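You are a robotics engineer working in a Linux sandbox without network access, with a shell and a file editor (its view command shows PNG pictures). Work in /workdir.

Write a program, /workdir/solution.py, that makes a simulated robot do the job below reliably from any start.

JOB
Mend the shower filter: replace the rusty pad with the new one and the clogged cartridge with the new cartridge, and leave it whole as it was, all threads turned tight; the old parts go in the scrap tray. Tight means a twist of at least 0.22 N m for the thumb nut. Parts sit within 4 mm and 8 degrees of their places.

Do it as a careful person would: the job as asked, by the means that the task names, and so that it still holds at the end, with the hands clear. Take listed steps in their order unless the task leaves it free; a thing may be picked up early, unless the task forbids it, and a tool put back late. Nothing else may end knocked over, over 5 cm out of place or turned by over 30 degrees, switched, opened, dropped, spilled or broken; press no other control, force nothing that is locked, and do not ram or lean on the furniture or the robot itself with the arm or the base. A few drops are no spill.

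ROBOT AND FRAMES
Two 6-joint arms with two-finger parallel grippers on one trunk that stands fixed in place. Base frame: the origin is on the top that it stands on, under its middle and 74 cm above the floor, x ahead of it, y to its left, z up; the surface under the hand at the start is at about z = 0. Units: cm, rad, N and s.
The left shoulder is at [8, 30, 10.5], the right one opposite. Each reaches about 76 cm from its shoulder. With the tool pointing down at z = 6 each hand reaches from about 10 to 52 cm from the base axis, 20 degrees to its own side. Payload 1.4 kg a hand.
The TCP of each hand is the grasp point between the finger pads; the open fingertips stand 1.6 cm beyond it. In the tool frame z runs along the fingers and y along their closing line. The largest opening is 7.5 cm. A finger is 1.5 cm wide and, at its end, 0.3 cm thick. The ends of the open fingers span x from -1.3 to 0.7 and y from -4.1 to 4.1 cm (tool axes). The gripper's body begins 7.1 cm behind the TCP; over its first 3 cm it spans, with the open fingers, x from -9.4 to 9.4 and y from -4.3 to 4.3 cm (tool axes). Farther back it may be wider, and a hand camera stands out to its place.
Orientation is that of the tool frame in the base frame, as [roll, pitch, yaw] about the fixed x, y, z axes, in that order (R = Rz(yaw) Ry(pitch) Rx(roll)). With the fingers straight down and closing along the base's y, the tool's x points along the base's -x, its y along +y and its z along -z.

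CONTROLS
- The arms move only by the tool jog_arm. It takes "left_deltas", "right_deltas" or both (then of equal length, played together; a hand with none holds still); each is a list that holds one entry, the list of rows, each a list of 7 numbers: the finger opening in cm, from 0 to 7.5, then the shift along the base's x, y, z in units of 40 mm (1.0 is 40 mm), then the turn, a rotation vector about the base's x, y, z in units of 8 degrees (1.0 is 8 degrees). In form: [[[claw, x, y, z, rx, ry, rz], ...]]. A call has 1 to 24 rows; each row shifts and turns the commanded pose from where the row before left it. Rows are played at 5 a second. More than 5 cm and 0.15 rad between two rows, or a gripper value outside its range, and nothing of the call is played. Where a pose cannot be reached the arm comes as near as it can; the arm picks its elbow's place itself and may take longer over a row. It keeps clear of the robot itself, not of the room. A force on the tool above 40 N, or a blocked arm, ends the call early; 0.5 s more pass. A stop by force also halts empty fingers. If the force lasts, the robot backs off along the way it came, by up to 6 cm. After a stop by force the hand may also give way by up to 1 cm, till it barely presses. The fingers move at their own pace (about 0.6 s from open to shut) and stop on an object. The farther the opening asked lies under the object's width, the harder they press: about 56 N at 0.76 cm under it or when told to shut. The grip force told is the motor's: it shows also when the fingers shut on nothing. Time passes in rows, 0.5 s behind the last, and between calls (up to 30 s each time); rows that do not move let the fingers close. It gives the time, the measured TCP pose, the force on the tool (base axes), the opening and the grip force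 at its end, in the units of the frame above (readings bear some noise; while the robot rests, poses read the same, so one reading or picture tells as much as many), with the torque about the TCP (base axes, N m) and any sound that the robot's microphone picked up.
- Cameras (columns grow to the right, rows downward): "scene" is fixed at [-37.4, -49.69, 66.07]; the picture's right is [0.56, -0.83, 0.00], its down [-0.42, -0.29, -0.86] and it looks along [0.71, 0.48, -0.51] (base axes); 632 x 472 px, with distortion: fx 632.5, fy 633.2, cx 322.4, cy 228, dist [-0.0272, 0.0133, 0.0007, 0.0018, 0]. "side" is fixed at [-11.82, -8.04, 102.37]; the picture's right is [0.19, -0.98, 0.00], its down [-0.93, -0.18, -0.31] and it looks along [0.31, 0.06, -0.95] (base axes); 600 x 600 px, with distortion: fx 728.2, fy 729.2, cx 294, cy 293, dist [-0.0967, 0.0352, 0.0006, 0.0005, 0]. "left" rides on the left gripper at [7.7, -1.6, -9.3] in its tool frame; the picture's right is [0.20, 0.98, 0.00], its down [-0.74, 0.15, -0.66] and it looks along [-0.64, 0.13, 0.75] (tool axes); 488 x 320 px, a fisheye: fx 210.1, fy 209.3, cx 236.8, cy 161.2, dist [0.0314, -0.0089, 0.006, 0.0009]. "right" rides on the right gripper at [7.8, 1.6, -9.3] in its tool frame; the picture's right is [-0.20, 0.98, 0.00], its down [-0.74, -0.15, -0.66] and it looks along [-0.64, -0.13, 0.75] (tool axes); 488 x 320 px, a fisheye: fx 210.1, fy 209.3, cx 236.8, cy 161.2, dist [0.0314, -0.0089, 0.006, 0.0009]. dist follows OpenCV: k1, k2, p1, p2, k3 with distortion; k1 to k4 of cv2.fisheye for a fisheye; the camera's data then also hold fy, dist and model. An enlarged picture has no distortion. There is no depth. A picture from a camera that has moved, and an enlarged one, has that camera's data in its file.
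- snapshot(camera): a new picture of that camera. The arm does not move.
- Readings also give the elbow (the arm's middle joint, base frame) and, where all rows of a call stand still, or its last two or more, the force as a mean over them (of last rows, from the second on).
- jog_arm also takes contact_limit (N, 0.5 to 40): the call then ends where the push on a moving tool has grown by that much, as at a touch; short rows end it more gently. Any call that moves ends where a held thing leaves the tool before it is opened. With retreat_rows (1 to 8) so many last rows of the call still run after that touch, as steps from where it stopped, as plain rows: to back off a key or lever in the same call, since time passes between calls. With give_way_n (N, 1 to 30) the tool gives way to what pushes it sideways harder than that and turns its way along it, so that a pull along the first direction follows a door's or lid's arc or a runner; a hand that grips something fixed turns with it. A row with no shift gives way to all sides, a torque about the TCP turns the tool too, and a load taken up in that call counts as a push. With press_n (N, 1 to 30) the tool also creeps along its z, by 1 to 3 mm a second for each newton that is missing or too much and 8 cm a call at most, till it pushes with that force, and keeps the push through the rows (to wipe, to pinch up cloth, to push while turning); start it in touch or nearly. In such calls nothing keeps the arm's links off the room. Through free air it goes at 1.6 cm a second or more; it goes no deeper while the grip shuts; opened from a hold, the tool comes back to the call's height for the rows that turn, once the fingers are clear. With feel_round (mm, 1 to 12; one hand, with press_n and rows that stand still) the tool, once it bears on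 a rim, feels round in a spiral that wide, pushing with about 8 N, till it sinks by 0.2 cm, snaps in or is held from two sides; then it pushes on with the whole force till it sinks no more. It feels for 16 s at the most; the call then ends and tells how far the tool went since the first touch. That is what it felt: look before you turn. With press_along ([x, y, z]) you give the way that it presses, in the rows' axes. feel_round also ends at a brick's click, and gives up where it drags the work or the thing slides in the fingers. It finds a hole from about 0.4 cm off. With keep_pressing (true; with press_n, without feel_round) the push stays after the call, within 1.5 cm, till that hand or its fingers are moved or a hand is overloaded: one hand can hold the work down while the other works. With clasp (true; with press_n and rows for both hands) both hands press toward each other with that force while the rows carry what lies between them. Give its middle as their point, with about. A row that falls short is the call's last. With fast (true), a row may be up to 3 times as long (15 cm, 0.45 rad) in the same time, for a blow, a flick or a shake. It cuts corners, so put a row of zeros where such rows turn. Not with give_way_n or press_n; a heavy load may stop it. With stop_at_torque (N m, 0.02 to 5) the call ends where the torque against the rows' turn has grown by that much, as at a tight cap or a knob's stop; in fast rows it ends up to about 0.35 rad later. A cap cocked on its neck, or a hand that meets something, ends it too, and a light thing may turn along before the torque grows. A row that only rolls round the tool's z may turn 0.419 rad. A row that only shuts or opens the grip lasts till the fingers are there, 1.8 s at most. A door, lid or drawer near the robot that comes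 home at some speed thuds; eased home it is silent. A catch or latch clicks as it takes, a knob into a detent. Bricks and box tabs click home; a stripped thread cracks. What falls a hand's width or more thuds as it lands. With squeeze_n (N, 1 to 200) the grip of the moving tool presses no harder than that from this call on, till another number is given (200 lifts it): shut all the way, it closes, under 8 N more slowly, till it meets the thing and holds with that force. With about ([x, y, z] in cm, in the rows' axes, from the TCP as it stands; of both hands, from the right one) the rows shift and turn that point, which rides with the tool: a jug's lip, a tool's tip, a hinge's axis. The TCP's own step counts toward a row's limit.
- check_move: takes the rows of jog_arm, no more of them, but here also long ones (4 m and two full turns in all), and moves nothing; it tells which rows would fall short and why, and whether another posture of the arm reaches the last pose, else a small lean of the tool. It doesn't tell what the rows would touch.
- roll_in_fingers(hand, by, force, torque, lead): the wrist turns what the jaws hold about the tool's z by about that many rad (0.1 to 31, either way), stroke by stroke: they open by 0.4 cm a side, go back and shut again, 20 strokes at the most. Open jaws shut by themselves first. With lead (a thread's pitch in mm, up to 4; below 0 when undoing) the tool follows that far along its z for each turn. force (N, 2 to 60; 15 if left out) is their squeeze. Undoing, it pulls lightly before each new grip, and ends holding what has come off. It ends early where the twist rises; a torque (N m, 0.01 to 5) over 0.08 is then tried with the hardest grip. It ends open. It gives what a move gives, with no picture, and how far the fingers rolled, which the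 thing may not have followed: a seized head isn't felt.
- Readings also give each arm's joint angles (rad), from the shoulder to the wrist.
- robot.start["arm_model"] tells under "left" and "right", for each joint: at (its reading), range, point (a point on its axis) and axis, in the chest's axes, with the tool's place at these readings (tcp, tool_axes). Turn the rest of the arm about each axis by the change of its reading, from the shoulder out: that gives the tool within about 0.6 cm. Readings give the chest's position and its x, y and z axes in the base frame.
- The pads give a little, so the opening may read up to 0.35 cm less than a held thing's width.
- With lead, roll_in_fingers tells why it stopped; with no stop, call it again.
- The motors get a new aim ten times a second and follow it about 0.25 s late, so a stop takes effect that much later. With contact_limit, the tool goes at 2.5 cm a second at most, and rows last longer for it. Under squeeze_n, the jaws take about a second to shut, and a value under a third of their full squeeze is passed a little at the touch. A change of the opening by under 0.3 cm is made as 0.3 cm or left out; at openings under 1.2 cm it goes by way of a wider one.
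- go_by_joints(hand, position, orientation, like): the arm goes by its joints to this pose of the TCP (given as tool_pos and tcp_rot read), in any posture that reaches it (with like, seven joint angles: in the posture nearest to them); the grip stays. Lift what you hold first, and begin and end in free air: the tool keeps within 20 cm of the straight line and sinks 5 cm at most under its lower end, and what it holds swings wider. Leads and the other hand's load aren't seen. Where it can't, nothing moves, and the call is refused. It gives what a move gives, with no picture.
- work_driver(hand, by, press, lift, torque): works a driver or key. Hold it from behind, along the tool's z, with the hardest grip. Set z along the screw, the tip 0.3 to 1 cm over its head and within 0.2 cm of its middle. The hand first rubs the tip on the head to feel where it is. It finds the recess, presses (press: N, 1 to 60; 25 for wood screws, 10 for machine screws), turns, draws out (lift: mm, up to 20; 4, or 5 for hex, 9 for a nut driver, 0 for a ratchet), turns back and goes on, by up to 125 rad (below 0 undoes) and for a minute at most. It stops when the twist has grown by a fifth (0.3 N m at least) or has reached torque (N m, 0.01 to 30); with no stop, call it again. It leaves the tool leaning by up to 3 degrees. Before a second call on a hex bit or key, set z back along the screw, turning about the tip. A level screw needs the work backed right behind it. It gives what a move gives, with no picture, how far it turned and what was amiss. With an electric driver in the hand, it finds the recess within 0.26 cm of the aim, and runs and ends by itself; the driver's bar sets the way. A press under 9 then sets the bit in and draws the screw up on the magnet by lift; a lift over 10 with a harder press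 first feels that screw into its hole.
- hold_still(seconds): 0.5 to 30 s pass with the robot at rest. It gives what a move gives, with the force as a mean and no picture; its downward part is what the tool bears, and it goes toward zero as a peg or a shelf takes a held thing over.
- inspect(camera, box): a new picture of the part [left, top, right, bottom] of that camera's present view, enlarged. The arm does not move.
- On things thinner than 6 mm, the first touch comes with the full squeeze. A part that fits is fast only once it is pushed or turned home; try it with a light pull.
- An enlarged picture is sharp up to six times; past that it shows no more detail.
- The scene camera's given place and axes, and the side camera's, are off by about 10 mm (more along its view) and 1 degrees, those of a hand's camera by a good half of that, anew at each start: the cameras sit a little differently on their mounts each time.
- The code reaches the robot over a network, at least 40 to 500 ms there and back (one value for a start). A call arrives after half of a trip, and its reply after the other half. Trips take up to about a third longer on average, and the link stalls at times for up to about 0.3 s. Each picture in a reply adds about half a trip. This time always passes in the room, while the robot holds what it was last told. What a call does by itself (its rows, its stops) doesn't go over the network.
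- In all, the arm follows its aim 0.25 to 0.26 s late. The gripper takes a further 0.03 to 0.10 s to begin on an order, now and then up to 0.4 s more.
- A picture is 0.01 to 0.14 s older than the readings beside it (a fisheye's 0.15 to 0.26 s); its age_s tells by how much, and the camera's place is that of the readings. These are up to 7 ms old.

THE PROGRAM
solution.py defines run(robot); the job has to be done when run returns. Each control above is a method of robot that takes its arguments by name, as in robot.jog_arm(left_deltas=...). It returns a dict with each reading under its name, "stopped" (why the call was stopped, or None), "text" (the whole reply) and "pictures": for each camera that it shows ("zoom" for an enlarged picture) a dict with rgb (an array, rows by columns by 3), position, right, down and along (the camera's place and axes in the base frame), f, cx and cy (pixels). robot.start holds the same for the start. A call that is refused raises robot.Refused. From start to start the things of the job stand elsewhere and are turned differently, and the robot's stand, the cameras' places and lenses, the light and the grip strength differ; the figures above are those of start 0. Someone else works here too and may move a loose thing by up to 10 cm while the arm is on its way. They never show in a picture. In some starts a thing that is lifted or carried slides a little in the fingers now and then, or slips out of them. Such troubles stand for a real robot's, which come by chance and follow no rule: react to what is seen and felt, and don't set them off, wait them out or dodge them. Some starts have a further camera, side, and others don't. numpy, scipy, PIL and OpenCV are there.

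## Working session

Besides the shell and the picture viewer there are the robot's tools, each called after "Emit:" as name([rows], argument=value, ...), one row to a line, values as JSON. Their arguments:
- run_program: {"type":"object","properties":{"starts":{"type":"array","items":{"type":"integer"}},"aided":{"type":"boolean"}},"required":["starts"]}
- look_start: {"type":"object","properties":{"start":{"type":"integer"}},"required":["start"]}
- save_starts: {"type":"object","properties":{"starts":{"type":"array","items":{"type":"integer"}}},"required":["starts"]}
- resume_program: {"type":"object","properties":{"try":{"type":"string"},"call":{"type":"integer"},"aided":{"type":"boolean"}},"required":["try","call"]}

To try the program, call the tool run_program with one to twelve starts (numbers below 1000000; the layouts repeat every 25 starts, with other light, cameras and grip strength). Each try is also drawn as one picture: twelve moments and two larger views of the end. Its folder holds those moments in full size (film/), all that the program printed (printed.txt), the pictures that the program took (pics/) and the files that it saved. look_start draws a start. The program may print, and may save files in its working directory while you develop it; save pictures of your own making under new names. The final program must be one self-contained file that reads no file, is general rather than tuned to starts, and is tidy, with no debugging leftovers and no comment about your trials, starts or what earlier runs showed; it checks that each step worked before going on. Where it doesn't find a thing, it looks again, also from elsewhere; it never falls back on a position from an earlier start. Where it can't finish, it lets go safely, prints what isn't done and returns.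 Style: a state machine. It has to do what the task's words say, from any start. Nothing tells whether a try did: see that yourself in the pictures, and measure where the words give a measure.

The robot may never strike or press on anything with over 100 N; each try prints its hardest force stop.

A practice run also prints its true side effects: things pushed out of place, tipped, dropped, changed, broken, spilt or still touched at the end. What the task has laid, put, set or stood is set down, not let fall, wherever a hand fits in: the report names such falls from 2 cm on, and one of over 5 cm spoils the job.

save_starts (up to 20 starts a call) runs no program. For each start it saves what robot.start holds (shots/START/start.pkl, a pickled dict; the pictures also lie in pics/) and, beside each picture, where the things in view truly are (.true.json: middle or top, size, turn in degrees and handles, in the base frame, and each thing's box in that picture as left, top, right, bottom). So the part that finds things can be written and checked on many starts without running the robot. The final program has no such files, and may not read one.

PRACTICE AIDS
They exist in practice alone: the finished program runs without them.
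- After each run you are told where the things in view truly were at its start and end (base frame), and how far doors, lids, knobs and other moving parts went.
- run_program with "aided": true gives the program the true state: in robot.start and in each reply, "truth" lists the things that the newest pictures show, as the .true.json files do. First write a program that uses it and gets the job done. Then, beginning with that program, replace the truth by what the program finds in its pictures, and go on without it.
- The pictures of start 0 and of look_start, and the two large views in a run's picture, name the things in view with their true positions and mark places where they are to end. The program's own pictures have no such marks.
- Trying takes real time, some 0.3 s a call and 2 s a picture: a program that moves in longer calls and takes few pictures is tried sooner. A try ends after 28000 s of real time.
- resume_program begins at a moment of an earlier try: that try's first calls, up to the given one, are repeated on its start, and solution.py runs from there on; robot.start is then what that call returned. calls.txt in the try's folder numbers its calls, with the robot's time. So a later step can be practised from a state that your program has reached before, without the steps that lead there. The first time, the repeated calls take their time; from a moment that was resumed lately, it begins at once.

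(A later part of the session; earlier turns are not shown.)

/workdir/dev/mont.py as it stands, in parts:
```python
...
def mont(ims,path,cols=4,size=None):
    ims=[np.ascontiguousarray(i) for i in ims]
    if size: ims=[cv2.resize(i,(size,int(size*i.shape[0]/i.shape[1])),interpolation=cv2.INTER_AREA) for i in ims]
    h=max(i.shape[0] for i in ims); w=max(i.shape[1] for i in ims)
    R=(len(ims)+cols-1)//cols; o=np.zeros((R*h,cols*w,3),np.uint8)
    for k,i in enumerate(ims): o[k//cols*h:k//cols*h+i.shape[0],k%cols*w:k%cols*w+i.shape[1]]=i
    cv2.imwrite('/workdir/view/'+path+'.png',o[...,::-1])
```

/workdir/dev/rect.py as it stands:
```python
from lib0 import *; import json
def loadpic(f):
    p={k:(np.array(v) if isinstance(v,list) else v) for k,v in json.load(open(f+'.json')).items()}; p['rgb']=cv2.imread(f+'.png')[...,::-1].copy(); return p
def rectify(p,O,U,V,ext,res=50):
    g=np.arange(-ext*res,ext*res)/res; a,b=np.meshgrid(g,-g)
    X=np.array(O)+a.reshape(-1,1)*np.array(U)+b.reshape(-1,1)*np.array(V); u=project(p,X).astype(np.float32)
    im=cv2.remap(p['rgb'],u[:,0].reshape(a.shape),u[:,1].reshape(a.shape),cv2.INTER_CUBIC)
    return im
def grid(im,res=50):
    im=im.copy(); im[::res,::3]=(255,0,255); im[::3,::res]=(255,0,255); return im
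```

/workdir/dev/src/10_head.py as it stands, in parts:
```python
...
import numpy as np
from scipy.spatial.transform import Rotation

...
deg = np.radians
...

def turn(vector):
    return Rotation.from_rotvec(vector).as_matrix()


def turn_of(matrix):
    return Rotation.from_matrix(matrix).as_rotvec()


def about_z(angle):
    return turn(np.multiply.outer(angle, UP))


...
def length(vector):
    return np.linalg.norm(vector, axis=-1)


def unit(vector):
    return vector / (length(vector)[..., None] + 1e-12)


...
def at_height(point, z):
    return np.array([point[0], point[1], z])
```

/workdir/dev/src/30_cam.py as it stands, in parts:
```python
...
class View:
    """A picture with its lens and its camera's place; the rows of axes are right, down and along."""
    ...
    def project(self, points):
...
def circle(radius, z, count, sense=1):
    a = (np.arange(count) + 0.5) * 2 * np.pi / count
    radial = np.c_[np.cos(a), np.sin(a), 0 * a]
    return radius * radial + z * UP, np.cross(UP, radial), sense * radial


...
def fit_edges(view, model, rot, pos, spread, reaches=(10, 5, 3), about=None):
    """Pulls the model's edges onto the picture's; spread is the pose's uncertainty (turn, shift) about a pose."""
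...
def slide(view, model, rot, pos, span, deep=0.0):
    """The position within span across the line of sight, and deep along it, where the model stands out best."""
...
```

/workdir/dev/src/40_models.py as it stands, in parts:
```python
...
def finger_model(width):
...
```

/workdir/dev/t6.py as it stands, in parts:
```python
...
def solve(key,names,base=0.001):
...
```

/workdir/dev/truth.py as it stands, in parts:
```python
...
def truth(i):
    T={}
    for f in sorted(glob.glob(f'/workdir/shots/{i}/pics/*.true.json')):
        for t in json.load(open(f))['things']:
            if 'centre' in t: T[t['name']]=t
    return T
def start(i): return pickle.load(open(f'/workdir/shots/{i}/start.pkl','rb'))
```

```bash
cd /workdir; cat solution.py; cat dev/vis.py; cat dev/t6.py; cat dev/t7.py; cat dev/t8.py; cat dev/truth.py dev/mont.py
```

```text
import sys; sys.path.insert(0,'/workdir/dev')
from lib0 import *
def run(robot):
    T={t['name']:t for t in robot.start['truth'] if 'centre' in t} if isinstance(robot.start['truth'],list) else robot.start['truth']
    F=np.array(T['filter bell']['centre']); F[2]=0; rng=np.random.default_rng(int(abs(F[1])*7))
    for side in ('right','left'):
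        a=Arm(robot,side); a.take(robot.hold_still(seconds=.5)); home=(a.p.copy(),a.R.copy()); sg=1 if side=='left' else -1
        y0=a.radial(F); B=a.K.pt[0]*[1,1,0]; r0=np.linalg.norm(F-B)
        a.zoom(a.p+a.R@[0,0,1],5,'open')
        for w in (4,1.5,0): a.grip(w); a.zoom(a.p+a.R@[0,0,1],3.5,'w')
        a.grip(7.5)
        a.goto([28,30*sg,22],pose(0,rad(-25)),1); n=0
        while n<24:
            r=rng.uniform(14,r0+2); th=y0+rng.uniform(-.35,.35); z=rng.uniform(21.5,28); yaw=rng.uniform(-1.0,1.0); tilt=rng.uniform(-35,-12)
            P=B+[r*np.cos(th),r*np.sin(th),z]; R=pose(th+yaw,rad(tilt))
            if P[0]>F[0]+4 or a.K.ik(P,R)[1]<.06: continue
            c=dict(a.lens); A=a.cR@R.T; c.update(position=P+R@a.cp,right=A[0],down=A[1],along=A[2])
            u=project(c,[F+[0,0,0],F+[0,0,17]])
            if u[0,1]<15 or u[1,1]>125 or np.abs(u[:,0]-240).max()>110: continue
            n+=1; a.goto(P,R,1); a.zoom(F+[0,0,7],12,'wide')
            if n%6==0:
                for d in ([.6,0,0],[-.6,0,0],[0,0,.6],[0,0,-.6]): a.shift(d); a.zoom(F+[0,0,7],12,'wide')
        a.goto([28,30*sg,22],pose(0,rad(-25)),1); a.goto(*home,1)
        for e in a.log: e['F']=F
        a.save(side+'.pkl')
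import numpy as np, cv2
from kin import rotv, logR
from lib0 import project, cam_axes
UP=np.array([0,0,1.])
CH=dict(dark=[-1/3,-1/3,-1/3],bright=[1/3,1/3,1/3],red=[1,-.5,-.5],green=[-.7,1,-.3],blue=[-.7,-.3,1],plate=[-.7,-.3,.3],yellow=[.5,.5,-1],rust=[1,0,-1])
def outline(profile,eye,n=72,sides=10,polygon=0,phase=0.):
    """silhouette of a convex solid of revolution seen from eye (its own frame): points, tangents, outward"""
    P=np.array(profile,float); a=(np.arange(n)+.5)*2*np.pi/n
    u=np.c_[np.cos(a),np.sin(a),0*a]; t=np.c_[-u[:,1],u[:,0],0*a]; k=np.ones(n); un=u
    if polygon:
        s=2*np.pi/polygon; b=np.round((a-phase)/s)*s+phase; k=np.cos(s/2)/np.cos(a-b)
        un=np.c_[np.cos(b),np.sin(b),0*b]; t=np.c_[-un[:,1],un[:,0],0*a]
    X=u[:,None]*(k[:,None]*P[:,0])[...,None]+UP*P[None,:,1:2]
    v=eye-X; vr=(v*un[:,None]).sum(-1); vz=v[...,2]
    ang=np.arctan2(vz,vr); ang0=ang[:,:1]; ang=(ang-ang0+np.pi)%(2*np.pi)-np.pi+ang0
    out=[]
    for j,sg in ((ang.argmax(1),-1),(ang.argmin(1),1)):
        i=np.arange(n); al=ang[i,j]+sg*np.pi/2; nr,nz=np.cos(al),np.sin(al)
        nrm=un*nr[:,None]+UP*nz[:,None]; ok=(nr>0.02)&(np.abs(nz)>0.12)
        ctr=UP*P[:,1].mean(); ok&=((X[i,j]-ctr)*nrm).sum(1)>0
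        out.append((X[i,j][ok],t[ok],nrm[ok]))
    r=P[:,0].max()*((1+np.cos(np.pi/polygon))/2 if polygon else 1); zs=P[P[:,0]>P[:,0].max()-1e-6,1]; d=np.hypot(*eye[:2])
    if d>r*1.2 and sides:
        z=zs.min()+(np.arange(sides)+.5)/sides*np.ptp(zs)
        for sg in (-1,1):
            b=np.arctan2(eye[1],eye[0])+sg*np.arccos(r/d); w=np.array([np.cos(b),np.sin(b),0])
            out.append((w*r+UP*z[:,None],np.tile(UP,(sides,1)),np.tile(w,(sides,1))))
    return [np.vstack(x) for x in zip(*out)]
def hidden(X,eye,r,z0,z1):
    """which points lie behind an upright cylinder on the axis"""
    d=eye-X; dz=np.where(np.abs(d[:,2])<1e-9,1e-9,d[:,2]); a,b=(z0-X[:,2])/dz,(z1-X[:,2])/dz
    lo,hi=np.maximum(np.minimum(a,b),0),np.minimum(np.maximum(a,b),1)
    s=np.clip(-(X[:,:2]*d[:,:2]).sum(1)/((d[:,:2]**2).sum(1)+1e-9),lo,np.maximum(lo,hi))
    return (hi>lo)&(np.linalg.norm(X[:,:2]+s[:,None]*d[:,:2],axis=1)<r)
def puck(r,z0,z1,c=0.07): return [(r-c,z0),(r,z0+c),(r,z1-c),(r-c,z1)]
def plate(eye,hx=4.5,hy=5.0,h=0.6,b=0.12,n=24):
    out=[]
    for nrm,half,ln in (((1,0,0),hx,hy),((-1,0,0),hx,hy),((0,1,0),hy,hx),((0,-1,0),hy,hx)):
        nrm=np.array(nrm,float); t=np.cross(UP,nrm); s=np.linspace(-ln+.4,ln-.4,n)
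        vr=eye@nrm-half; c=np.array([half-b,b if vr>0 else h-b]); v=np.array([eye@nrm,eye[2]])-c; v/=np.linalg.norm(v)
        m=np.array([v[1],-v[0]]); c=c+b*m
        out.append((nrm*c[0]+UP*c[1]+s[:,None]*t,np.tile(t,(n,1)),np.tile(nrm*m[0]+UP*m[1],(n,1))))
    return [np.vstack(x) for x in zip(*out)]
def keep(e,m): return [x[m] for x in e]
def candidates(pic,img,e,R,t,reach,K=4):
    """edges near each model point: image points, normals, offsets and strengths"""
    X,T,N=e; W=X@R.T+t; u=project(pic,W)
    d=project(pic,W+0.01*T@R.T)-u; d/=np.linalg.norm(d,axis=1)[:,None]+1e-12; n=np.c_[d[:,1],-d[:,0]]
    n*=np.sign(((project(pic,W+0.01*N@R.T)-u)*n).sum(1))[:,None]
    s=np.arange(-reach-1,reach+1.01,0.5); H,Wd=img.shape[:2]
    G=(u[:,None,None]+s[None,:,None,None]*n[:,None,None]+np.arange(-2,3)[None,None,:,None]*1.2*d[:,None,None]).astype(np.float32)
    v=cv2.remap(img,G[...,0].reshape(len(X),-1),G[...,1].reshape(len(X),-1),cv2.INTER_LINEAR,borderMode=cv2.BORDER_CONSTANT,borderValue=(np.nan,)*4)
    v=v.reshape(len(X),len(s),5,-1).mean(2); g=v[:,:-2]-v[:,2:]
    g=np.nan_to_num(g[...,0] if g.shape[-1]==1 else np.sqrt((g**2).mean(-1)))
    a,b,c=g[:,:-2],g[:,1:-1],g[:,2:]; pk=np.where((b>=a)&(b>c)&(a!=0)&(c!=0),np.maximum(b,0),0)
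    j=np.argsort(-pk,1)[:,:K]; i=np.arange(len(X))[:,None]
    off=s[2:-2][j]+0.25*np.clip((a-c)[i,j]/np.minimum((a-2*b+c)[i,j],-1e-6),-1,1)
    inside=(u[:,0]>3)&(u[:,0]<Wd-4)&(u[:,1]>3)&(u[:,1]<H-4)&((W-pic['position'])@pic['along']>1)
    return u,n,off,pk[i,j]*inside[:,None],inside
def channel(pic,name):
    c=pic.setdefault('_ch',{})
    if name not in c:
        im=cv2.GaussianBlur(pic['rgb'].astype(np.float32),(0,0),0.9)
        c[name]=im if name=='any' else im@np.array(CH[name],np.float32)
    return c[name]
def fit(pics,model,R,t,info=None,reaches=(16,8,4,3),free=None):
    """pose of a model whose edges lie on the picture's; info is the prior's information on (turn, shift)"""
    R0,t0=R,t; info=np.diag([1/.2**2]*3+[1/3.**2]*3) if info is None else info
    for reach in reaches:
        rows=[]
        for pic in pics:
            eye=R.T@(pic['position']-t)
            for gi,(e,ch,wt) in enumerate(model(eye)):
                if len(e[0]) and free is not None: e=keep(e,free(pic,e[0]@R.T+t))
                if not len(e[0]): continue
                u,n,off,st,ins=candidates(pic,channel(pic,ch),e,R,t,reach)
                if ins.any(): rows.append((pic,e[0][ins],u[ins],n[ins],off[ins],st[ins],wt,gi))
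        if not rows: return None
        for sg in (reach*.5,reach*.35,reach*.25,max(.7,reach*.18)):
            H=np.zeros((6,6)); b=np.zeros(6); hits=[]
            for pic,X,u,n,off,st,wt,gi in rows:
                A=X@R.T; W=A+t; p=project(pic,W)
                Jt=np.stack([((project(pic,W+1e-3*k)-p)*n).sum(1)*1e3 for k in np.eye(3)],1); Jc=np.c_[np.cross(A,Jt),Jt]
                r=off-((p-u)*n).sum(1)[:,None]
                w=st**2/(st**2+2.5**2)*np.sqrt(st/(st.max(1,keepdims=True)+1e-6))*np.exp(-.5*(r/sg)**2); w/=w.sum(1,keepdims=True)+0.15
                ws=w.sum(1); k=wt/max(sg,1.)**2/4
                H+=k*Jc.T@(Jc*ws[:,None]); b+=k*Jc.T@(w*r).sum(1); hits.append((gi,ws,(w*r).sum(1)/(ws+1e-9),p,n,X))
            x0=np.r_[logR(R@R0.T),t-t0]; dx=np.linalg.solve(H+info,b-info@x0)
            R=rotv(dx[:3])@R; t=t+dx[3:]
    ws=np.concatenate([h[1] for h in hits])
    return dict(R=R,t=t,H=H,score=float((ws>.5).mean()),n=len(ws),hits=hits)
def coarse(pic,model,R,t,span,scales=(1.,),free=None):
    """slides the model's edges over the picture and returns the shift of best agreement"""
    best=(-1,t); k=max(1,int(round(span/25))); S=int(span/k)+1; c=pic['position']; grads={}
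    for sc in scales:
        t1=c+(t-c)*sc; eye=R.T@(c-t1); acc=np.zeros((2*S+1,2*S+1),np.float32); cnt=0; mid=[]
        for e,ch,wt in model(eye):
            if not len(e[0]): continue
            if ch not in grads:
                im=cv2.GaussianBlur(channel(pic,ch),(0,0),0.6*k+.3)[::k,::k]
                if im.ndim==3: im=im.mean(2)
                g=np.stack([cv2.Sobel(im,cv2.CV_32F,1,0),cv2.Sobel(im,cv2.CV_32F,0,1)],-1)/8
                g/=np.sqrt((g**2).sum(-1,keepdims=True)+3.**2); grads[ch]=np.pad(g,((2*S,2*S),(2*S,2*S),(0,0)))
            g=grads[ch]; W=e[0]@R.T+t1; u=project(pic,W); d=project(pic,W+.01*e[1]@R.T)-u; d/=np.linalg.norm(d,axis=1)[:,None]+1e-12
            n=np.c_[d[:,1],-d[:,0]]; n*=np.sign(((project(pic,W+.01*e[2]@R.T)-u)*n).sum(1))[:,None]; mid.append(W)
            for (x,y),m in zip(np.round(u/k).astype(int)+S,n.astype(np.float32)):
                cnt+=wt
                if 0<=x<g.shape[1]-2*S and 0<=y<g.shape[0]-2*S:
                    v=-(g[y:y+2*S+1,x:x+2*S+1]@m); acc+=wt*(np.abs(v) if ch=='any' else np.maximum(v,0))**2
        j=np.unravel_index(acc.argmax(),acc.shape); s=acc[j]/cnt
        if s>best[0]:
            depth=np.mean((np.vstack(mid)-c)@pic['along'])
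            best=(s,t1+((j[1]-S)*pic['right']+(j[0]-S)*pic['down'])*k*depth/pic['f'])
    return best
def draw(pic,res,gamma=.7):
    im=(255*(pic['rgb']/255.)**gamma).astype(np.uint8)
    for gi,ws,r,p,n,X in res['hits']:
        for w,q in zip(ws,p): cv2.circle(im,(int(round(q[0]*8)),int(round(q[1]*8))),8,(0,255,0) if w>.5 else (255,0,255),-1,cv2.LINE_AA,3)
    return im
def stack_model(eye):
    def clear(e,solids):
        m=np.ones(len(e[0]),bool)
        for s in solids: m&=~hidden(e[0],eye,*s)
        return keep(e,m)
    e=clear(plate(eye),[(3.75,.6,4.1),(3.0,4,14.2),(1.9,15.5,17)]); e=keep(e,np.abs(e[0][:,0]+(eye[0]-e[0][:,0])*1.8/eye[2])>1.6)
    return [(e,'plate',1.),
      (clear(outline(puck(1.8,15.6,16.9,.1),eye,48,4,12,0.),[]),'dark',.5),
      (clear(outline(puck(1.3,14.2,15.1),eye,48,4),[(1.85,15.55,17)]),'red',1.)]
from t3 import *
import sys
MOUNT={(0,'right'):[-0.163,-0.394,-0.069],(0,'left'):[0.369,0.024,0.03],(16,'right'):[0.528,0.17,-0.225],(16,'left'):[0.857,-0.619,-0.317],(9,'right'):[-0.472,0.137,0.873],(9,'left'):[0.352,0.299,-0.252]}
def build(key):
    st,side=key; out=D[key]; s=start(st); K=Kin(s,side); rows=[]
    for i,o in enumerate(out):
        q,_=K.ik(o['p'],o['Rt'],o['q'].copy()); o['q2']=q
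        o['cp']=o['Rt'].T@(o['pos']-o['p']); o['cR']=o['A']@o['Rt']; o['tau']=grav(K,q)
        dq=q-out[i-1]['q2'] if i else 0*q
        o['b']=np.clip((out[i-1]['b'] if i else 0)+dq/0.004,-1,1)
    return K,out
def basis(o,names):
    q=o['q2']; B=dict(c=np.ones(6),tau=o['tau'],s1=np.sin(q),c1=np.cos(q),s2=np.sin(2*q),c2=np.cos(2*q),b=o['b'],s3=np.sin(3*q),c3=np.cos(3*q))
    return np.array([B[n] for n in names])
SG=dict(c=.05,tau=.004,s1=.02,c1=.02,s2=.01,c2=.01,b=.004,s3=.005,c3=.005)
def solve(key,names,base=0.001):
    K,out=build(key); nb=len(names); sig=np.r_[[.1]*3,[.006]*3,[base]*3,[base/100]*3,np.repeat([SG[n] for n in names],6)]; x0=np.zeros(len(sig)); x0[:3]=MOUNT[key]
    def one(o,x):
        p,R=K.fk(o['q2']+(x[12:].reshape(nb,6)*basis(o,names)).sum(0)); Rb=rotv(x[9:12]); p=K.pt[0]+Rb@(p-K.pt[0])+x[6:9]; R=Rb@R
        cp=p+R@(o['cp']+x[:3]); A=o['cR']@rotv(x[3:6]).T@R.T; Rm=o['A'].T@A; tm=o['pos']+Rm@(o['F']-cp)
        return np.r_[logR(Rm@o['R'].T),tm-o['t']],np.r_[np.degrees(logR(Rm@o['R'].T)),10*o['A']@(Rm@[0,0,16]+tm-o['R']@[0,0,16]-o['t'])]
    Ws=[np.linalg.cholesky(np.linalg.inv(np.linalg.inv(o['H'])+np.diag([.0005**2]*3+[.01**2]*3))).T for o in out]; x=x0.copy()
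    for it in range(4):
        H=np.diag(sig**-2.); g=H@(x-x0); c=0
        for o,W in zip(out,Ws):
            e=W@one(o,x)[0]; Jm=np.array([(W@one(o,x+np.eye(len(x))[k]*sig[k]*1e-3)[0]-e)/(sig[k]*1e-3) for k in range(len(x))]).T
            w=1 if it<2 else 1/(1+e@e/20); H+=w*Jm.T@Jm; g+=w*Jm.T@e
        x-=np.linalg.solve(H,g)
    E=np.array([one(o,x)[1] for o in out]); return x,np.median(np.abs(E),0)*1.48,np.median([np.sum((W@one(o,x)[0])**2) for o,W in zip(out,Ws)])
for names,base in [(['c','b'],.001),(['c','b'],.5),(['c','b','tau'],.5),(['c','b','tau','s1','c1'],.5),(['c','b','tau','s1','c1'],.001),(['c','b','tau','s1','c1','s2','c2'],.001)]:
    print(names,base)
    for key in [(0,'right'),(9,'left'),(16,'right')]:
        x,e,c=solve(key,names,base); print('  ',e,'%.1f'%c,'base',x[6:9],'backl',np.degrees(x[18:24]), np.degrees(x[24:30]) if len(names)==3 else '')
from rect import *; from mont import *; from vis import *; from truth import *
from scipy.optimize import least_squares
np.set_printoptions(precision=2,suppress=True,linewidth=200)
def leaf(P):
    hw,f,b,h,z0=P; A,B,C,D=[np.array(v,float) for v in ([-hw,f,z0],[hw,f,z0],[hw,b,h],[-hw,b,h])]; u=np.linspace(.05,.95,20)[:,None]; out=[]
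    for a,c,N in ((A,B,[0,-.5,-.8]),(B,C,[1,0,0]),(C,D,[0,.5,.8]),(D,A,[-1,0,0])): out.append((a+u*(c-a),np.tile((c-a)/np.linalg.norm(c-a),(20,1)),np.tile(np.array(N,float),(20,1))))
    return [np.vstack(x) for x in zip(*out)]
P=np.array([21,-9.6,3,26.4,.1])
for it in range(3):
  data=[]
  for st in range(40):
    s=start(st); T=truth(st)['leaflet']
    for cam in ('scene','side'):
        pic=s['pictures'][cam]; R=rotv([0,0,rad(T['yaw'])]); t=np.array(T['centre'])*[1,1,0]; m=lambda eye:[(leaf(P),'bright',1.)]
        _,t1=coarse(pic,m,R,t,20); r=fit([pic],m,R,t1,np.diag([1/.02**2]*3+[1/1.**2]*3),reaches=(10,5,3)); gi,ws,rr,u,n,X=r['hits'][0]
        if r['score']>.6 and len(ws)==80: data.append((pic,r,ws,u+n*rr[:,None],n,R,t))
  def res(x):
    out=[]
    for pic,r,ws,u,n,R,p in data:
        X=leaf(x)[0]@r['R'].T; W=X+r['t']; pp=project(pic,W); e=((pp-u)*n).sum(1)*np.sqrt(ws)
        Jt=np.stack([((project(pic,W+1e-3*k)-pp)*n).sum(1)*1e3 for k in np.eye(3)],1); Jc=np.c_[np.cross(X,Jt),Jt]*np.sqrt(ws)[:,None]
        pr=np.r_[logR(r['R']@R.T)/.012,(r['t']-p)/1.3]; Jp=np.diag([1/.012]*3+[1/1.3]*3)
        A=np.vstack([Jc,Jp]); b=np.r_[e,pr]; out.append(b-A@np.linalg.lstsq(A,b,rcond=None)[0])
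    return np.concatenate(out)
  P=least_squares(res,P,loss='soft_l1').x; print(len(data),P)
for st in range(0,40,5):
    s=start(st); T=truth(st)
    for cam in ('scene','side','right'):
        pic=s['pictures'][cam]; g=np.mgrid[0:45:1,-45:45:1].reshape(2,-1).T; u=project(pic,np.c_[g,0*g[:,0]]).astype(int); H,W=pic['rgb'].shape[:2]
        u=u[(u[:,0]>=0)&(u[:,0]<W)&(u[:,1]>=0)&(u[:,1]<H)]; print(st,cam,np.median(pic['rgb'][u[:,1],u[:,0]],0),end=' | ')
    print()
exec(''.join(open('src/'+f).read() for f in ('10_head.py','30_cam.py','40_models.py')))
from truth import *; import time,sys
np.set_printoptions(precision=1,suppress=True,linewidth=200)
C=np.array([25,0,0.])
for st in range(int(sys.argv[1]),int(sys.argv[2])):
    s=start(st); T=truth(st)
    for cam in ('scene','side'):
        v=View(s['pictures'][cam]); v=View(s['pictures'][cam],gain=v.table_gain()); o='%2d %5s'%(st,cam); t0=time.time()
        for n,m,c,sp,g,yaws in (('filter bell',crown_model,C,(20,30),.35,None),('scrap tray',tray_model,C,(25,55),1.2,deg(np.arange(0,90,10))),('leaflet',leaflet_model,np.array([52,0,0.]),(22,36),1.5,deg(np.arange(-42,43,6))),('new pad',pad_model,C,(32,58),.35,None),('new cartridge',cartridge_model,C,(32,58),.35,None)):
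            b=scan(v,m,c,sp,g,yaws,apart=3 if yaws is None else 8); e=[np.linalg.norm(x[1][:2]-T[n]['centre'][:2]) for x in b]
            o+=' | %s %.2f %4.1f %.2f'%(n[-4:],b[0][0],e[0],b[1][0])+('*' if e[0]>4.5 else ' ')
        print(o,'%.1f'%(time.time()-t0))
import json,glob,pickle
def truth(i):
    T={}
    for f in sorted(glob.glob(f'/workdir/shots/{i}/pics/*.true.json')):
        for t in json.load(open(f))['things']:
            if 'centre' in t: T[t['name']]=t
    return T
def start(i): return pickle.load(open(f'/workdir/shots/{i}/start.pkl','rb'))
import cv2,numpy as np
def mont(ims,path,cols=4,size=None):
    ims=[np.ascontiguousarray(i) for i in ims]
    if size: ims=[cv2.resize(i,(size,int(size*i.shape[0]/i.shape[1])),interpolation=cv2.INTER_AREA) for i in ims]
    h=max(i.shape[0] for i in ims); w=max(i.shape[1] for i in ims)
    R=(len(ims)+cols-1)//cols; o=np.zeros((R*h,cols*w,3),np.uint8)
    for k,i in enumerate(ims): o[k//cols*h:k//cols*h+i.shape[0],k%cols*w:k%cols*w+i.shape[1]]=i
    cv2.imwrite('/workdir/view/'+path+'.png',o[...,::-1])
```

View /workdir/start0/pics/000_scene.png

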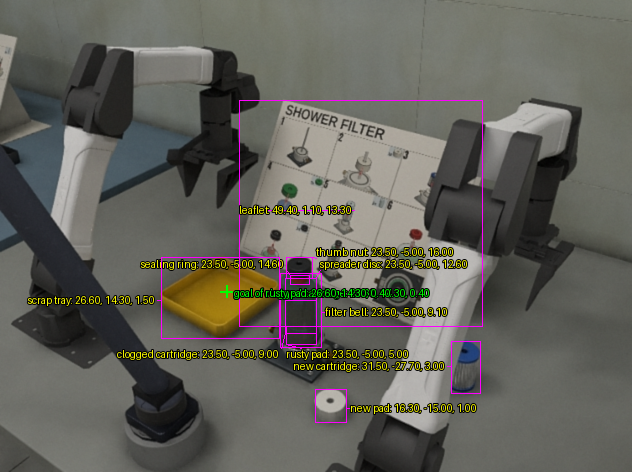

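View /workdir/start0/pics/000_side.png

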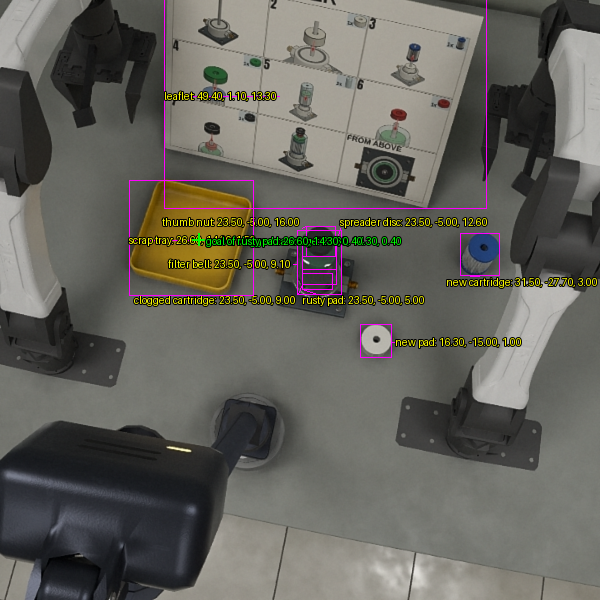

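```bash
cd /workdir/dev; cat > lay2.py <<'E'
from truth import *
import numpy as np
np.set_printoptions(precision=2,suppress=True,linewidth=200)
for i in range(25):
    T=truth(i); s=start(i)
    def f(n): 
        t=T.get(n); return '(%5.1f %5.1f %4.0f)'%(t['centre'][0],t['centre'][1],t['yaw']) if t else '(   ?   )'
    print('%2d'%i,'F',f('filter bell'),'tray',f('scrap tray'),'pad',f('new pad'),'cart',f('new cartridge'),'leaf',f('leaflet'), s['chest position'])
s=start(0); print(s.keys())
for k,v in s['arm_model']['right'].items(): print(k,v)
print({k:v for k,v in s['pictures']['right'].items() if k!='rgb'})
E
python3 lay2.py; cat t3.py | head -60
```

```text
 0 F ( 23.5  -5.0  -90) tray ( 26.6  14.3  -93) pad ( 16.3 -15.0 -114) cart ( 31.5 -27.7 -142) leaf ( 49.4   1.1  -93) [0.01, -0.0, 10.49]
 1 F ( 28.5 -15.0  -90) tray ( 27.9  14.4  -75) pad ( 38.8 -12.2  -55) cart ( 35.5 -29.9  179) leaf ( 58.5  -5.7  -78) [0.01, 0.0, 10.49]
 2 F ( 28.5  10.0  -90) tray ( 24.5  36.6  -63) pad ( 36.0  -1.6  -17) cart ( 23.3  -2.0  151) leaf ( 60.2  12.4  -97) [0.0, -0.01, 10.51]
 3 F ( 23.5  -5.0  -90) tray ( 23.4  31.0 -106) pad ( 12.2 -20.1 -126) cart ( 24.6 -20.0   17) leaf ( 53.9 -15.6  -71) [0.01, 0.01, 10.5]
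 4 F ( 28.5  10.0  -90) tray ( 31.2  29.5 -109) pad ( 28.2  -0.9 -112) cart ( 33.3 -19.7 -127) leaf ( 56.6   4.7  -90) [0.0, -0.01, 10.5]
 5 F ( 28.5 -15.0  -90) tray ( 20.7  12.9 -123) pad ( 26.6 -38.6   78) cart ( 40.0 -14.6  151) leaf ( 57.2 -14.8  -94) [0.0, 0.0, 10.51]
 6 F ( 23.5  -5.0  -90) tray ( 26.1  12.8 -113) pad ( 33.2  -8.4  -90) cart ( 33.6 -33.7 -109) leaf ( 52.6  -3.9  -98) [0.0, -0.02, 10.49]
 7 F ( 28.5 -15.0  -90) tray ( 20.5  12.6  -63) pad ( 29.8 -38.5  122) cart ( 31.5  -4.1 -160) leaf ( 55.2 -14.8  -87) [-0.0, -0.01, 10.5]
 8 F ( 28.5  10.0  -90) tray ( 27.9  38.1 -113) pad ( 39.0  -9.0  -39) cart ( 18.2   1.5 -145) leaf ( 58.6  18.0  -90) [0.01, 0.0, 10.5]
 9 F ( 23.5   5.0  -90) tray ( 30.3  38.8  -81) pad ( 35.1 -27.5   91) cart ( 24.1 -13.2  -97) leaf ( 49.1   1.3  -84) [0.01, 0.01, 10.49]
10 F ( 18.5   0.0  -90) tray ( 22.9  34.9  -95) pad ( 27.4 -35.9   90) cart ( 21.4 -18.3   70) leaf ( 43.6 -11.5  -89) [-0.01, -0.02, 10.51]
11 F ( 28.5 -10.0  -90) tray ( 19.3  12.6  -94) pad ( 40.5 -23.2 -153) cart ( 17.5 -18.9   75) leaf ( 58.7   1.3  -79) [0.02, 0.0, 10.49]
12 F ( 23.5  10.0  -90) tray ( 24.9  38.1  -82) pad ( 11.8  15.7   85) cart ( 22.3  -9.9  -97) leaf ( 54.6  11.9  -70) [-0.01, -0.0, 10.49]
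13 F ( 18.5  10.0  -90) tray ( 30.7  35.2  -63) pad ( 12.4 -15.5   80) cart ( 26.6   2.2   63) leaf ( 41.5   0.3  -88) [0.02, -0.01, 10.5]
14 F ( 23.5  -5.0  -90) tray ( 27.9  30.4  -63) pad ( 19.0 -21.9   88) cart ( 31.5 -36.2   93) leaf ( 52.7  -5.3 -103) [0.01, -0.02, 10.51]
15 F ( 28.5 -15.0  -90) tray ( 22.8  17.5 -105) pad ( 25.7 -29.9   34) cart ( 35.7 -42.4   98) leaf ( 56.1 -13.8  -83) [0.0, -0.01, 10.5]
16 F ( 23.5   0.0  -90) tray ( 22.9  23.0 -106) pad (  4.0 -13.7 -129) cart ( 30.3 -14.7  154) leaf ( 55.7  -2.3 -103) [-0.01, -0.01, 10.5]
17 F ( 18.5  10.0  -90) tray ( 30.2  40.3 -101) pad ( 20.4  -2.1 -100) cart ( 12.8  -5.8 -104) leaf ( 40.9   3.1  -80) [0.02, -0.01, 10.51]
18 F ( 23.5  -5.0  -90) tray ( 23.3  22.3  -73) pad ( 27.4 -38.1  -96) cart ( 27.4 -25.6   75) leaf ( 50.8  -4.4  -85) [0.01, -0.01, 10.49]
19 F ( 23.5  -5.0  -90) tray ( 29.1  17.7  -91) pad ( 21.0 -16.9  -85) cart ( 20.8 -40.8  -27) leaf ( 50.1   7.2  -88) [-0.01, -0.0, 10.5]
20 F ( 18.5  -5.0  -90) tray ( 30.9  20.1  -93) pad ( 27.8 -19.2 -132) cart ( 21.7 -29.0   70) leaf ( 44.5 -15.1  -90) [-0.01, 0.0, 10.51]
21 F ( 23.5   0.0  -90) tray ( 38.7  25.8 -110) pad ( 24.2 -22.9   24) cart ( 28.3 -10.5  115) leaf ( 50.6 -11.9  -71) [0.0, 0.01, 10.49]
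22 F ( 28.5 -15.0  -90) tray ( 22.2  17.8  -83) pad ( 35.8 -29.5 -129) cart ( 27.4 -45.5   90) leaf ( 51.6 -22.6  -87) [-0.02, -0.0, 10.49]
23 F ( 23.5  10.0  -90) tray ( 22.6  43.9 -125) pad ( 28.3 -19.1  -67) cart ( 35.9 -11.7  139) leaf ( 51.8  16.8  -81) [0.01, -0.0, 10.49]
24 F ( 23.5   0.0  -90) tray ( 21.7  22.0 -100) pad (  2.2 -12.7   34) cart ( 26.5 -22.2  -55) leaf ( 53.4  11.9 -108) [-0.01, 0.0, 10.48]
dict_keys(['stopped', 'text', 't', 'left_tool_pos', 'left_tcp_rot', 'left_force', 'left_torque', 'left_width', 'left_gripper_force', 'left_joint angles', 'left_elbow', 'right_tool_pos', 'right_tcp_rot', 'right_force', 'right_torque', 'right_width', 'right_gripper_force', 'right_joint angles', 'right_elbow', 'chest position', 'chest axes', 'pictures', 'arm_model'])
at [0.01012, 0.45588, 0.0, 1.28701, 1.42506, 1.5612, 0.00768]
range [[-2.58309, 3.01942], [-1.53589, 2.05949], [0.0, 0.0], [0.03491, 3.05433], [-1.53589, 1.53589], [0.03491, 3.10669], [-2.05949, 2.05949]]
point [[6.0, -30.0, -4.09], [8.0, -29.98, 0.0], [8.0, -29.98, 0.0], [19.62, -29.86, 23.71], [44.79, -29.61, 25.42], [48.54, -29.57, 17.92], [44.5, -29.58, 14.5]]
axis [[0.0, 0.0, 1.0], [-0.0101, 1.0, 0.0], [0.0, 0.0, 0.0], [-0.0101, 1.0, 0.0], [-0.0101, 1.0, 0.0], [-0.9996, -0.0101, 0.0263], [-0.0264, 0.0094, -0.9996]]
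slides [False, False, False, False, False, False, False]
tcp [39.76, -29.46, 1.52]
tool_axes [[-0.9997, -0.0024, 0.0263], [-0.0022, 1.0, 0.0095], [-0.0264, 0.0094, -0.9996]]
{'position': array([ 32.17, -27.97,  21.63]), 'right': array([0.2 , 0.98, 0.  ]), 'down': array([ 0.76, -0.16,  0.64]), 'along': array([ 0.62, -0.12, -0.77]), 'f': 210.1, 'cx': 236.8, 'cy': 161.2, 'fy': 209.3, 'dist': array([ 0.03, -0.01,  0.01,  0.  ]), 'model': 'fisheye', 'age_s': 0.186}
from rect import *; from truth import *; from scipy.optimize import least_squares
np.set_printoptions(precision=2,suppress=True,linewidth=200)
D=pickle.load(open('cal.pkl','rb'))
def grav(K,q):
    p,R,Jc,P=K.fk(q,True); W=Jc[3:].T
    coms=[(P[1]+P[2])/2,(P[2]+P[3])/2,(P[3]+P[4])/2,P[5],p+R@[-4.4,0,-10]]; m=[1.47,.98,.47,.40,.7]; own=[1,2,3,4,5]
    tau=np.zeros(6)
    for c,mm,o in zip(coms,m,own):
        for j in range(o+1): tau[j]+=np.cross((c-P[j])/100,[0,0,-9.81*mm])@W[j]
    return tau
if __name__=='__main__':
 for (st,side),out in D.items():
    s=start(st); K=Kin(s,side); pc=s['pictures'][side]; p0=np.array(s[side+'_tool_pos']); R0=Rot.from_euler('xyz',s[side+'_tcp_rot']).as_matrix()
    for o in out:
        q,_=K.ik(o['p'],o['Rt'],o['q'].copy()); o['q2']=q; o['tau']=grav(K,q)
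        o['cp']=o['Rt'].T@(o['pos']-o['p']); o['cR']=o['A']@o['Rt']
    def res(x,mode,raw=False):
        rs=[]
        for o in out:
            q=o['q2']+x[:6]+(x[12:18]*o['tau'] if mode&1 else 0)
            p,R=K.fk(q); cp=p+R@(o['cp']+x[6:9]); A=o['cR']@rotv(x[9:12]).T@R.T
            Rm=o['A'].T@A; tm=o['pos']+Rm@(o['F']-cp)
            e=np.r_[logR(Rm@o['R'].T),tm-o['t']]
            if raw: rs.append(np.r_[np.degrees(e[:3]),o['A']@(Rm@[0,0,16]+tm-o['R']@[0,0,16]-o['t'])])
            else: rs.append(np.linalg.cholesky(np.linalg.inv(np.linalg.inv(o['H'])+np.diag([.001**2]*3+[.02**2]*3))).T@e)
        if raw: return np.array(rs)
        return np.r_[np.concatenate(rs),x[:6]/.05,x[6:9]/.5,x[9:12]/.015,x[12:18]/.02]
    print(st,side,'dq',np.abs(np.array([o['q2']-o['q'] for o in out])).max(0)*1000,'tau',np.mean([o['tau'] for o in out],0))
    for mode in (0,1):
        r=least_squares(res,np.zeros(18),args=(mode,),loss='soft_l1'); x=r.x
        print('   off',np.degrees(x[:6]),'cam',x[6:9],np.degrees(x[9:12]),'flex',np.degrees(x[12:18]),'rms',np.sqrt((res(x,mode,True)**2).mean(0)),'%.0f'%r.cost)
```

```bash
cd /workdir/dev; cat >> src/10_head.py <<'E'
def apply(rot, vector):
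    return (rot @ vector[..., None])[..., 0]


def inverse(rot):
    return np.swapaxes(rot, -1, -2)


def small_turn(rot):
    """The turn vector of a small rotation, quickly."""
    return 0.5 * (rot - inverse(rot))[..., [2, 0, 1], [1, 2, 0]]


E
python3 - <<'E'
import re
p='/workdir/dev/src/10_head.py'; s=open(p).read()
s=s.replace('''def turn(vector):
    return Rotation.from_rotvec(vector).as_matrix()
''','''def turn(vector):
    vector = np.array(vector, float)
    return Rotation.from_rotvec(vector.reshape(-1, 3)).as_matrix().reshape(vector.shape + (3,))
''')
s=s.replace("from scipy.spatial.transform import Rotation","from scipy.sparse.csgraph import dijkstra\nfrom scipy.spatial.transform import Rotation")
open(p,'w').write(s)
E
cat > src/20_kin.py <<'E'
# ---------------------------------------------------------------- kinematics and their calibration

JOINTS = [0, 1, 3, 4, 5, 6]
DOWN = np.diag([-1.0, 1.0, -1.0])


def tool_rot(yaw, tilt, lean=0.0):
    """The fingers point down; a negative tilt swings them away from the camera's side, lean swings them sideways."""
    return about_z(yaw) @ DOWN @ turn(np.multiply.outer(tilt, [0, 1, 0])) @ turn(np.multiply.outer(lean, [1, 0, 0]))


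class Chain:
    """An arm's six joints, as the robot's own model has them."""

    def __init__(self, start, side):
        model, chest, axes = start["arm_model"][side], np.array(start["chest position"]), np.array(start["chest axes"])
        self.zero = np.array(model["at"])[JOINTS]
        self.low, self.high = np.array(model["range"])[JOINTS].T + [[0.035], [-0.035]]
        self.points = np.array(model["point"])[JOINTS] @ axes + chest
        self.axes = unit(np.array(model["axis"])[JOINTS] @ axes)
        self.crossing = np.cross(np.eye(3), self.axes[:, None])
        self.tcp = np.array(model["tcp"]) @ axes + chest
        self.tool = Rotation.from_matrix((np.array(model["tool_axes"]) @ axes).T).as_matrix()

    def walk(self, q):
        """The tool's position and rotation, and the joints' points and axes."""
        rot, shift = np.broadcast_to(np.eye(3), q.shape[:-1] + (3, 3)), np.zeros(q.shape[:-1] + (3,))
        points, axes = [], []
        for j, crossing in enumerate(self.crossing):
            points.append(rot @ self.points[j] + shift)
            axes.append(rot @ self.axes[j])
            angle = (q[..., j] - self.zero[j])[..., None, None]
            rot = rot @ (np.eye(3) + np.sin(angle) * crossing + (1 - np.cos(angle)) * (crossing @ crossing))
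            shift = points[-1] - rot @ self.points[j]
        return rot @ self.tcp + shift, rot @ self.tool, np.stack(points, -2), np.stack(axes, -2)

    def margin(self, q):
        return np.minimum(q - self.low, self.high - q).min(-1)


def solve_joints(walk, pos, rot, q):
    """The joint angles near q at which walk gives these poses, and whether it does."""
    for _ in range(16):
        at, facing, points, axes = walk(q)
        miss = np.concatenate([pos - at, 20 * small_turn(rot @ inverse(facing))], -1)
        if np.abs(miss).max() < 2e-3:
            break
        slopes = np.concatenate([np.cross(axes, at[..., None, :] - points), 20 * axes], -1)
        step = np.linalg.solve(slopes @ inverse(slopes) + 0.1 * np.eye(6), slopes @ miss[..., None])[..., 0]
        q = q + step / np.maximum(1, np.abs(step).max(-1, keepdims=True) / 0.35)
    return q, (np.abs(miss).max(-1) < 0.02) & ((rot * facing).sum((-1, -2)) > 2)


@dataclass
class Sighting:
    """The pose of the filter, or of the arm's own fingers, in a hand camera's frame."""
    q: np.ndarray
    slack: np.ndarray
    rot: np.ndarray
    pos: np.ndarray
    weight: np.ndarray
    of_fingers: bool


class Calibration:
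    """Where tool and hand camera truly are at given joint readings.

    Its values are the camera's turn and shift on its mount, the shift of the arm's foot, and for each joint its
    offset, its backlash and the two parts of its encoder's wobble.
    """
    SPREAD = np.repeat([0.008, 0.5, 0.9, 0.045, 0.045, 0.003, 0.003] + [0.012] * 4, 3)

    def __init__(self, chain, eye, axes):
        self.chain, self.eye, self.axes = chain, eye, axes
        self.values, self.sightings = np.zeros(len(self.SPREAD)), []

    def walk(self, q, slack=0.0, values=None):
        values = self.values if values is None else values
        foot, offset, backlash, sine, cosine = np.split(values, [6, 9, 15, 21, 27], -1)[1:]
        pos, rot, points, axes = self.chain.walk(q + offset + backlash * slack + sine * np.sin(q) + cosine * np.cos(q))
        return pos + foot, rot, points + foot[..., None, :], axes

    def mount(self, values=None):
        """The camera's place and axes in the tool's frame."""
        values = self.values if values is None else values
        return self.eye + values[..., 3:6], self.axes @ turn(-values[..., :3])

    def misses(self, sighting, values, site):
        """How far a sighting lies from what these values and the filter's site (x, y, yaw) foretell."""
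        eye, axes = self.mount(values)
        if sighting.of_fingers:
            rot, pos = axes, apply(axes, -eye)
        else:
            at, facing = self.walk(sighting.q, sighting.slack, values)[:2]
            axes = axes @ inverse(facing)
            rot, pos = axes @ about_z(site[..., 2]), apply(axes, site * [1, 1, 0] - at - apply(facing, eye))
        return np.concatenate([small_turn(rot @ sighting.rot.T), pos - sighting.pos], -1)

    def add(self, q, slack, view, fit, of_fingers=False):
        both, pos = np.kron(np.eye(2), view.axes), view.axes @ (fit.pos - view.eye)
        information = both @ fit.information @ both.T
        lever = np.block([[np.eye(3), np.zeros((3, 3))], [np.cross(pos, np.eye(3)), np.eye(3)]])
        floor = lever @ np.diag(np.repeat([0.001, 0.03], 3) ** 2) @ lever.T
        weight = information @ np.linalg.inv(np.eye(6) + floor @ information)
        self.sightings.append(Sighting(q, slack, view.axes @ fit.rot, pos, weight, of_fingers))


def calibrate(calibrations, site, site_spread):
    """Fits the arms' values, and the filter's site within its spread, to all sightings; returns the site."""
    spread = np.concatenate([site_spread, *[c.SPREAD for c in calibrations]])
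    state = np.concatenate([np.zeros(3), *[c.values for c in calibrations]]) / spread
    trials = np.vstack([np.zeros(len(state)), 1e-3 * np.eye(len(state))])
    for step in range(7):
        information, pull = np.eye(len(state)), state.copy()
        values = (state + trials) * spread
        for calibration, own in zip(calibrations, np.split(values[:, 3:], len(calibrations), 1)):
            for sighting in calibration.sightings:
                misses = calibration.misses(sighting, own, site + values[:, :3])
                slopes = (misses[1:] - misses[0]) * 1e3
                doubt = 1 + misses[0] @ sighting.weight @ misses[0] / 25 * (step > 1)
                information += slopes @ sighting.weight @ slopes.T / doubt
                pull += slopes @ sighting.weight @ misses[0] / doubt
        state = state - np.linalg.solve(information, pull)
    for calibration, own in zip(calibrations, np.split((state * spread)[3:], len(calibrations))):
        calibration.values = own
    return site + (state * spread)[:3]


E
cat > build.py <<'E'
import glob
def source(): return ''.join(open(f).read() for f in sorted(glob.glob('/workdir/dev/src/*.py')))
if __name__=='__main__': open('/workdir/dev/sol.py','w').write(source())
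E
cat > dbg.py <<'E'
import numpy as np, cv2
def overlay(view,model,rot,pos,gamma=.7,col=(0,255,0),im=None):
    if im is None: im=(255*(view.lens['rgb']/255.)**gamma).astype(np.uint8)
    for e in model(rot.T@(view.eye-pos)):
        if not len(e.points): continue
        W=e.points@rot.T+pos; b=view.blocked(W)
        for q,bb in zip(view.project(W),b):
            if np.abs(q).max()<5000: cv2.circle(im,(int(round(q[0]*8)),int(round(q[1]*8))),8,(255,0,255) if bb else col,-1,cv2.LINE_AA,3)
    return im
def label(im,t):
    im=np.ascontiguousarray(im); cv2.putText(im,t,(4,16),0,.5,(0,0,0),3); cv2.putText(im,t,(4,16),0,.5,(255,255,0),1); return im
E
python3 build.py; cat > t9.py <<'E'
from sol import *; from truth import *; from dbg import *; from mont import mont; import time,sys
np.set_printoptions(precision=2,suppress=True,linewidth=200)
def find(view,site,n):
    best=None; pos=at_height(site,0)
    turns=[np.zeros(3)]+([s*deg(4)*a for a in np.eye(3) for s in (-1,1)] if n<2 else [])
    for w in turns:
        rot=turn(w)@about_z(site[2]); p=slide(view,whole_filter_model,rot,pos,[8,3,1.5][min(n,2)],[4,1.5,0][min(n,2)])
        f=fit_edges(view,whole_filter_model,rot,p,[.08]*3+[2]*3,(14,8,4,3))
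        if best is None or f.score>best.score: best=f
        if best.score>.85: break
    return best
ims=[]
for st in (0,16,9):
    s=start(st); cals=[]; F=np.array(truth(st)['filter bell']['centre'])*[1,1,0]; site0=F+[3,-3,0]; site=site0
    for side in ('right','left'):
        L=pickle.load(open(f'/workdir/runs/007_start{st}/{side}.pkl','rb')); ch=Chain(s,side); pc=s['pictures'][side]
        p0=np.array(s[side+'_tool_pos']); R0=Rotation.from_euler('xyz',s[side+'_tcp_rot']).as_matrix(); v=View(pc)
        c=Calibration(ch,R0.T@(v.eye-p0),v.axes@R0); cals.append(c)
        v=View(L[0]['pic'],*c.mount()); m=finger_model(7.5); p=slide(v,m,np.eye(3),np.zeros(3),1.6,.8); f=fit_edges(v,m,np.eye(3),p,[.01]*3+[.7]*3)
        c.add(None,None,v,f,True); site=calibrate(cals,site0,[4,4,.2]); print(st,side,'fingers',f.score,c.values[:6])
        q=ch.zero; sl=0; n=0; E=[]
        for e in L[4:]:
            q2,ok=solve_joints(ch.walk,e['p'],e['R'],e['q']); sl=np.clip(sl+(q2-q)/.004,-1,1); q=q2
            p,R=c.walk(q,sl)[:2]; eye,ax=c.mount(); v=View(e['pic'],p+R@eye,ax@R.T); t0=time.time()
            f=find(v,site,n); t1=time.time(); tip=f.pos+f.rot@[0,0,16]-at_height(site,16); E.append([f.score,*(tip*10),np.degrees(length(turn_of(f.rot@about_z(-site[2]))))])
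            if n==0 or f.score<.7: ims.append(label(overlay(v,whole_filter_model,f.rot,f.pos),'%.2f'%f.score))
            if f.score>.65: c.add(q,sl,v,f); site=calibrate(cals,site0,[4,4,.2]); n+=1
        E=np.array(E); print(' err mm',np.round(length(E[:,1:4]),1)); print(' score',np.sort(E[:,0])[:6],'site',site-F,'t',t1-t0,time.time()-t1)
mont(ims[:12],'a',4,300)
E
python3 t9.py
```

```text
0 right fingers 0.9848484848484849 [ 0.   -0.   -0.   -0.11 -0.41 -0.09]
 err mm [69.4  4.3  2.7  3.1  1.7  2.1  0.3  0.5  0.6  0.7  2.5  1.3  0.6  2.1  0.6  0.9  0.9  0.7  0.4  0.5  1.2  0.8  0.9  1.4  1.   2.   1.7  1.1  1.1  1.3  5.2  1.1  0.9  2.   0.7  1.1  1.   0.7  0.3
  0.4]
 score [0.85 0.86 0.86 0.86 0.87 0.87] site [-1.23  0.15 -0.01] t 0.037153005599975586 0.0653524398803711
0 left fingers 1.0 [-0.   -0.    0.    0.36 -0.01 -0.03]
 err mm [19.4  3.6  2.   4.7  1.5  1.6  1.6  1.1  2.1  1.8  1.   2.8  1.7  0.3  1.   3.   1.5  1.   0.8  1.7  2.   2.   0.9  2.3  0.7  0.6  0.5  0.2  0.1  0.7  1.7  0.8  1.9  2.6  0.7  0.7  1.2  1.1  0.9
  0.6]
 score [0.79 0.86 0.87 0.87 0.88 0.89] site [-1.26  0.08 -0.01] t 0.03354215621948242 0.15064477920532227
16 right fingers 1.0 [-0.   -0.    0.    0.19  0.46 -0.15]
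 err mm [30.7  1.4  2.1  1.   2.4  1.5  1.1  0.5  0.   1.   0.9  0.6  1.9  0.7  2.2  1.7  1.5  1.   0.7  0.9  0.1  1.5  0.8  2.5  0.3  1.5  1.   1.1  1.1  1.1  0.3  0.9  1.7  0.5  1.8  0.2  0.7  0.2  0.4
  0.6]
 score [0.88 0.88 0.89 0.89 0.9  0.9 ] site [ 1.6  -0.36 -0.02] t 0.038381099700927734 0.06482315063476562
16 left fingers 1.0 [ 0.   -0.   -0.    0.01 -0.11 -0.51]
 err mm [17.7  5.5  2.   1.6  0.7  1.6  0.4  0.6  0.8  0.2  0.9  0.4  0.9  1.1  0.7  0.7  0.4  0.8  0.6  0.5  0.9  1.5  1.6  0.4  0.3  0.6  0.3  0.6  0.3  0.6  2.2  0.9  1.6  0.7  0.7  1.5  0.5  0.7  0.6
  0.7]
 score [0.85 0.86 0.86 0.87 0.87 0.87] site [0.22 0.12 0.01] t 0.03746938705444336 0.16484379768371582
9 right fingers 0.9846153846153847 [-0.    0.   -0.01 -0.37  0.67  0.  ]
 err mm [58.8  2.1  1.2  2.1  2.1  0.8  0.7  0.4  1.8  0.6  1.7  0.6  1.4  0.5  1.7  0.6  0.8  0.7  0.6  1.   1.3  1.9  1.1  1.3  0.3  1.1  0.4  0.7  0.8  0.6  1.2  1.1  0.8  1.   0.5  1.3  0.7  1.2  1.5
  0.9]
 score [0.82 0.84 0.84 0.84 0.85 0.85] site [ 0.06 -0.44 -0.02] t 0.03473329544067383 0.06026911735534668
9 left fingers 0.9846153846153847 [-0.   -0.    0.01 -0.67  0.13  0.17]
 err mm [17.7  3.6  2.2  0.5  1.3  2.5  1.8  1.8  1.5  1.2  0.4  2.3  1.1  1.8  0.7  0.6  0.9  0.7  0.6  0.9  1.6  1.5  1.   0.7  0.3  1.1  0.5  0.4  0.5  0.6  1.9  0.6  1.4  2.   0.2  1.2  1.   0.9  0.8
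  0.8]
 score [0.78 0.81 0.81 0.82 0.84 0.85] site [-1.12  0.05  0.01] t 0.032822608947753906 0.15328288078308105
```

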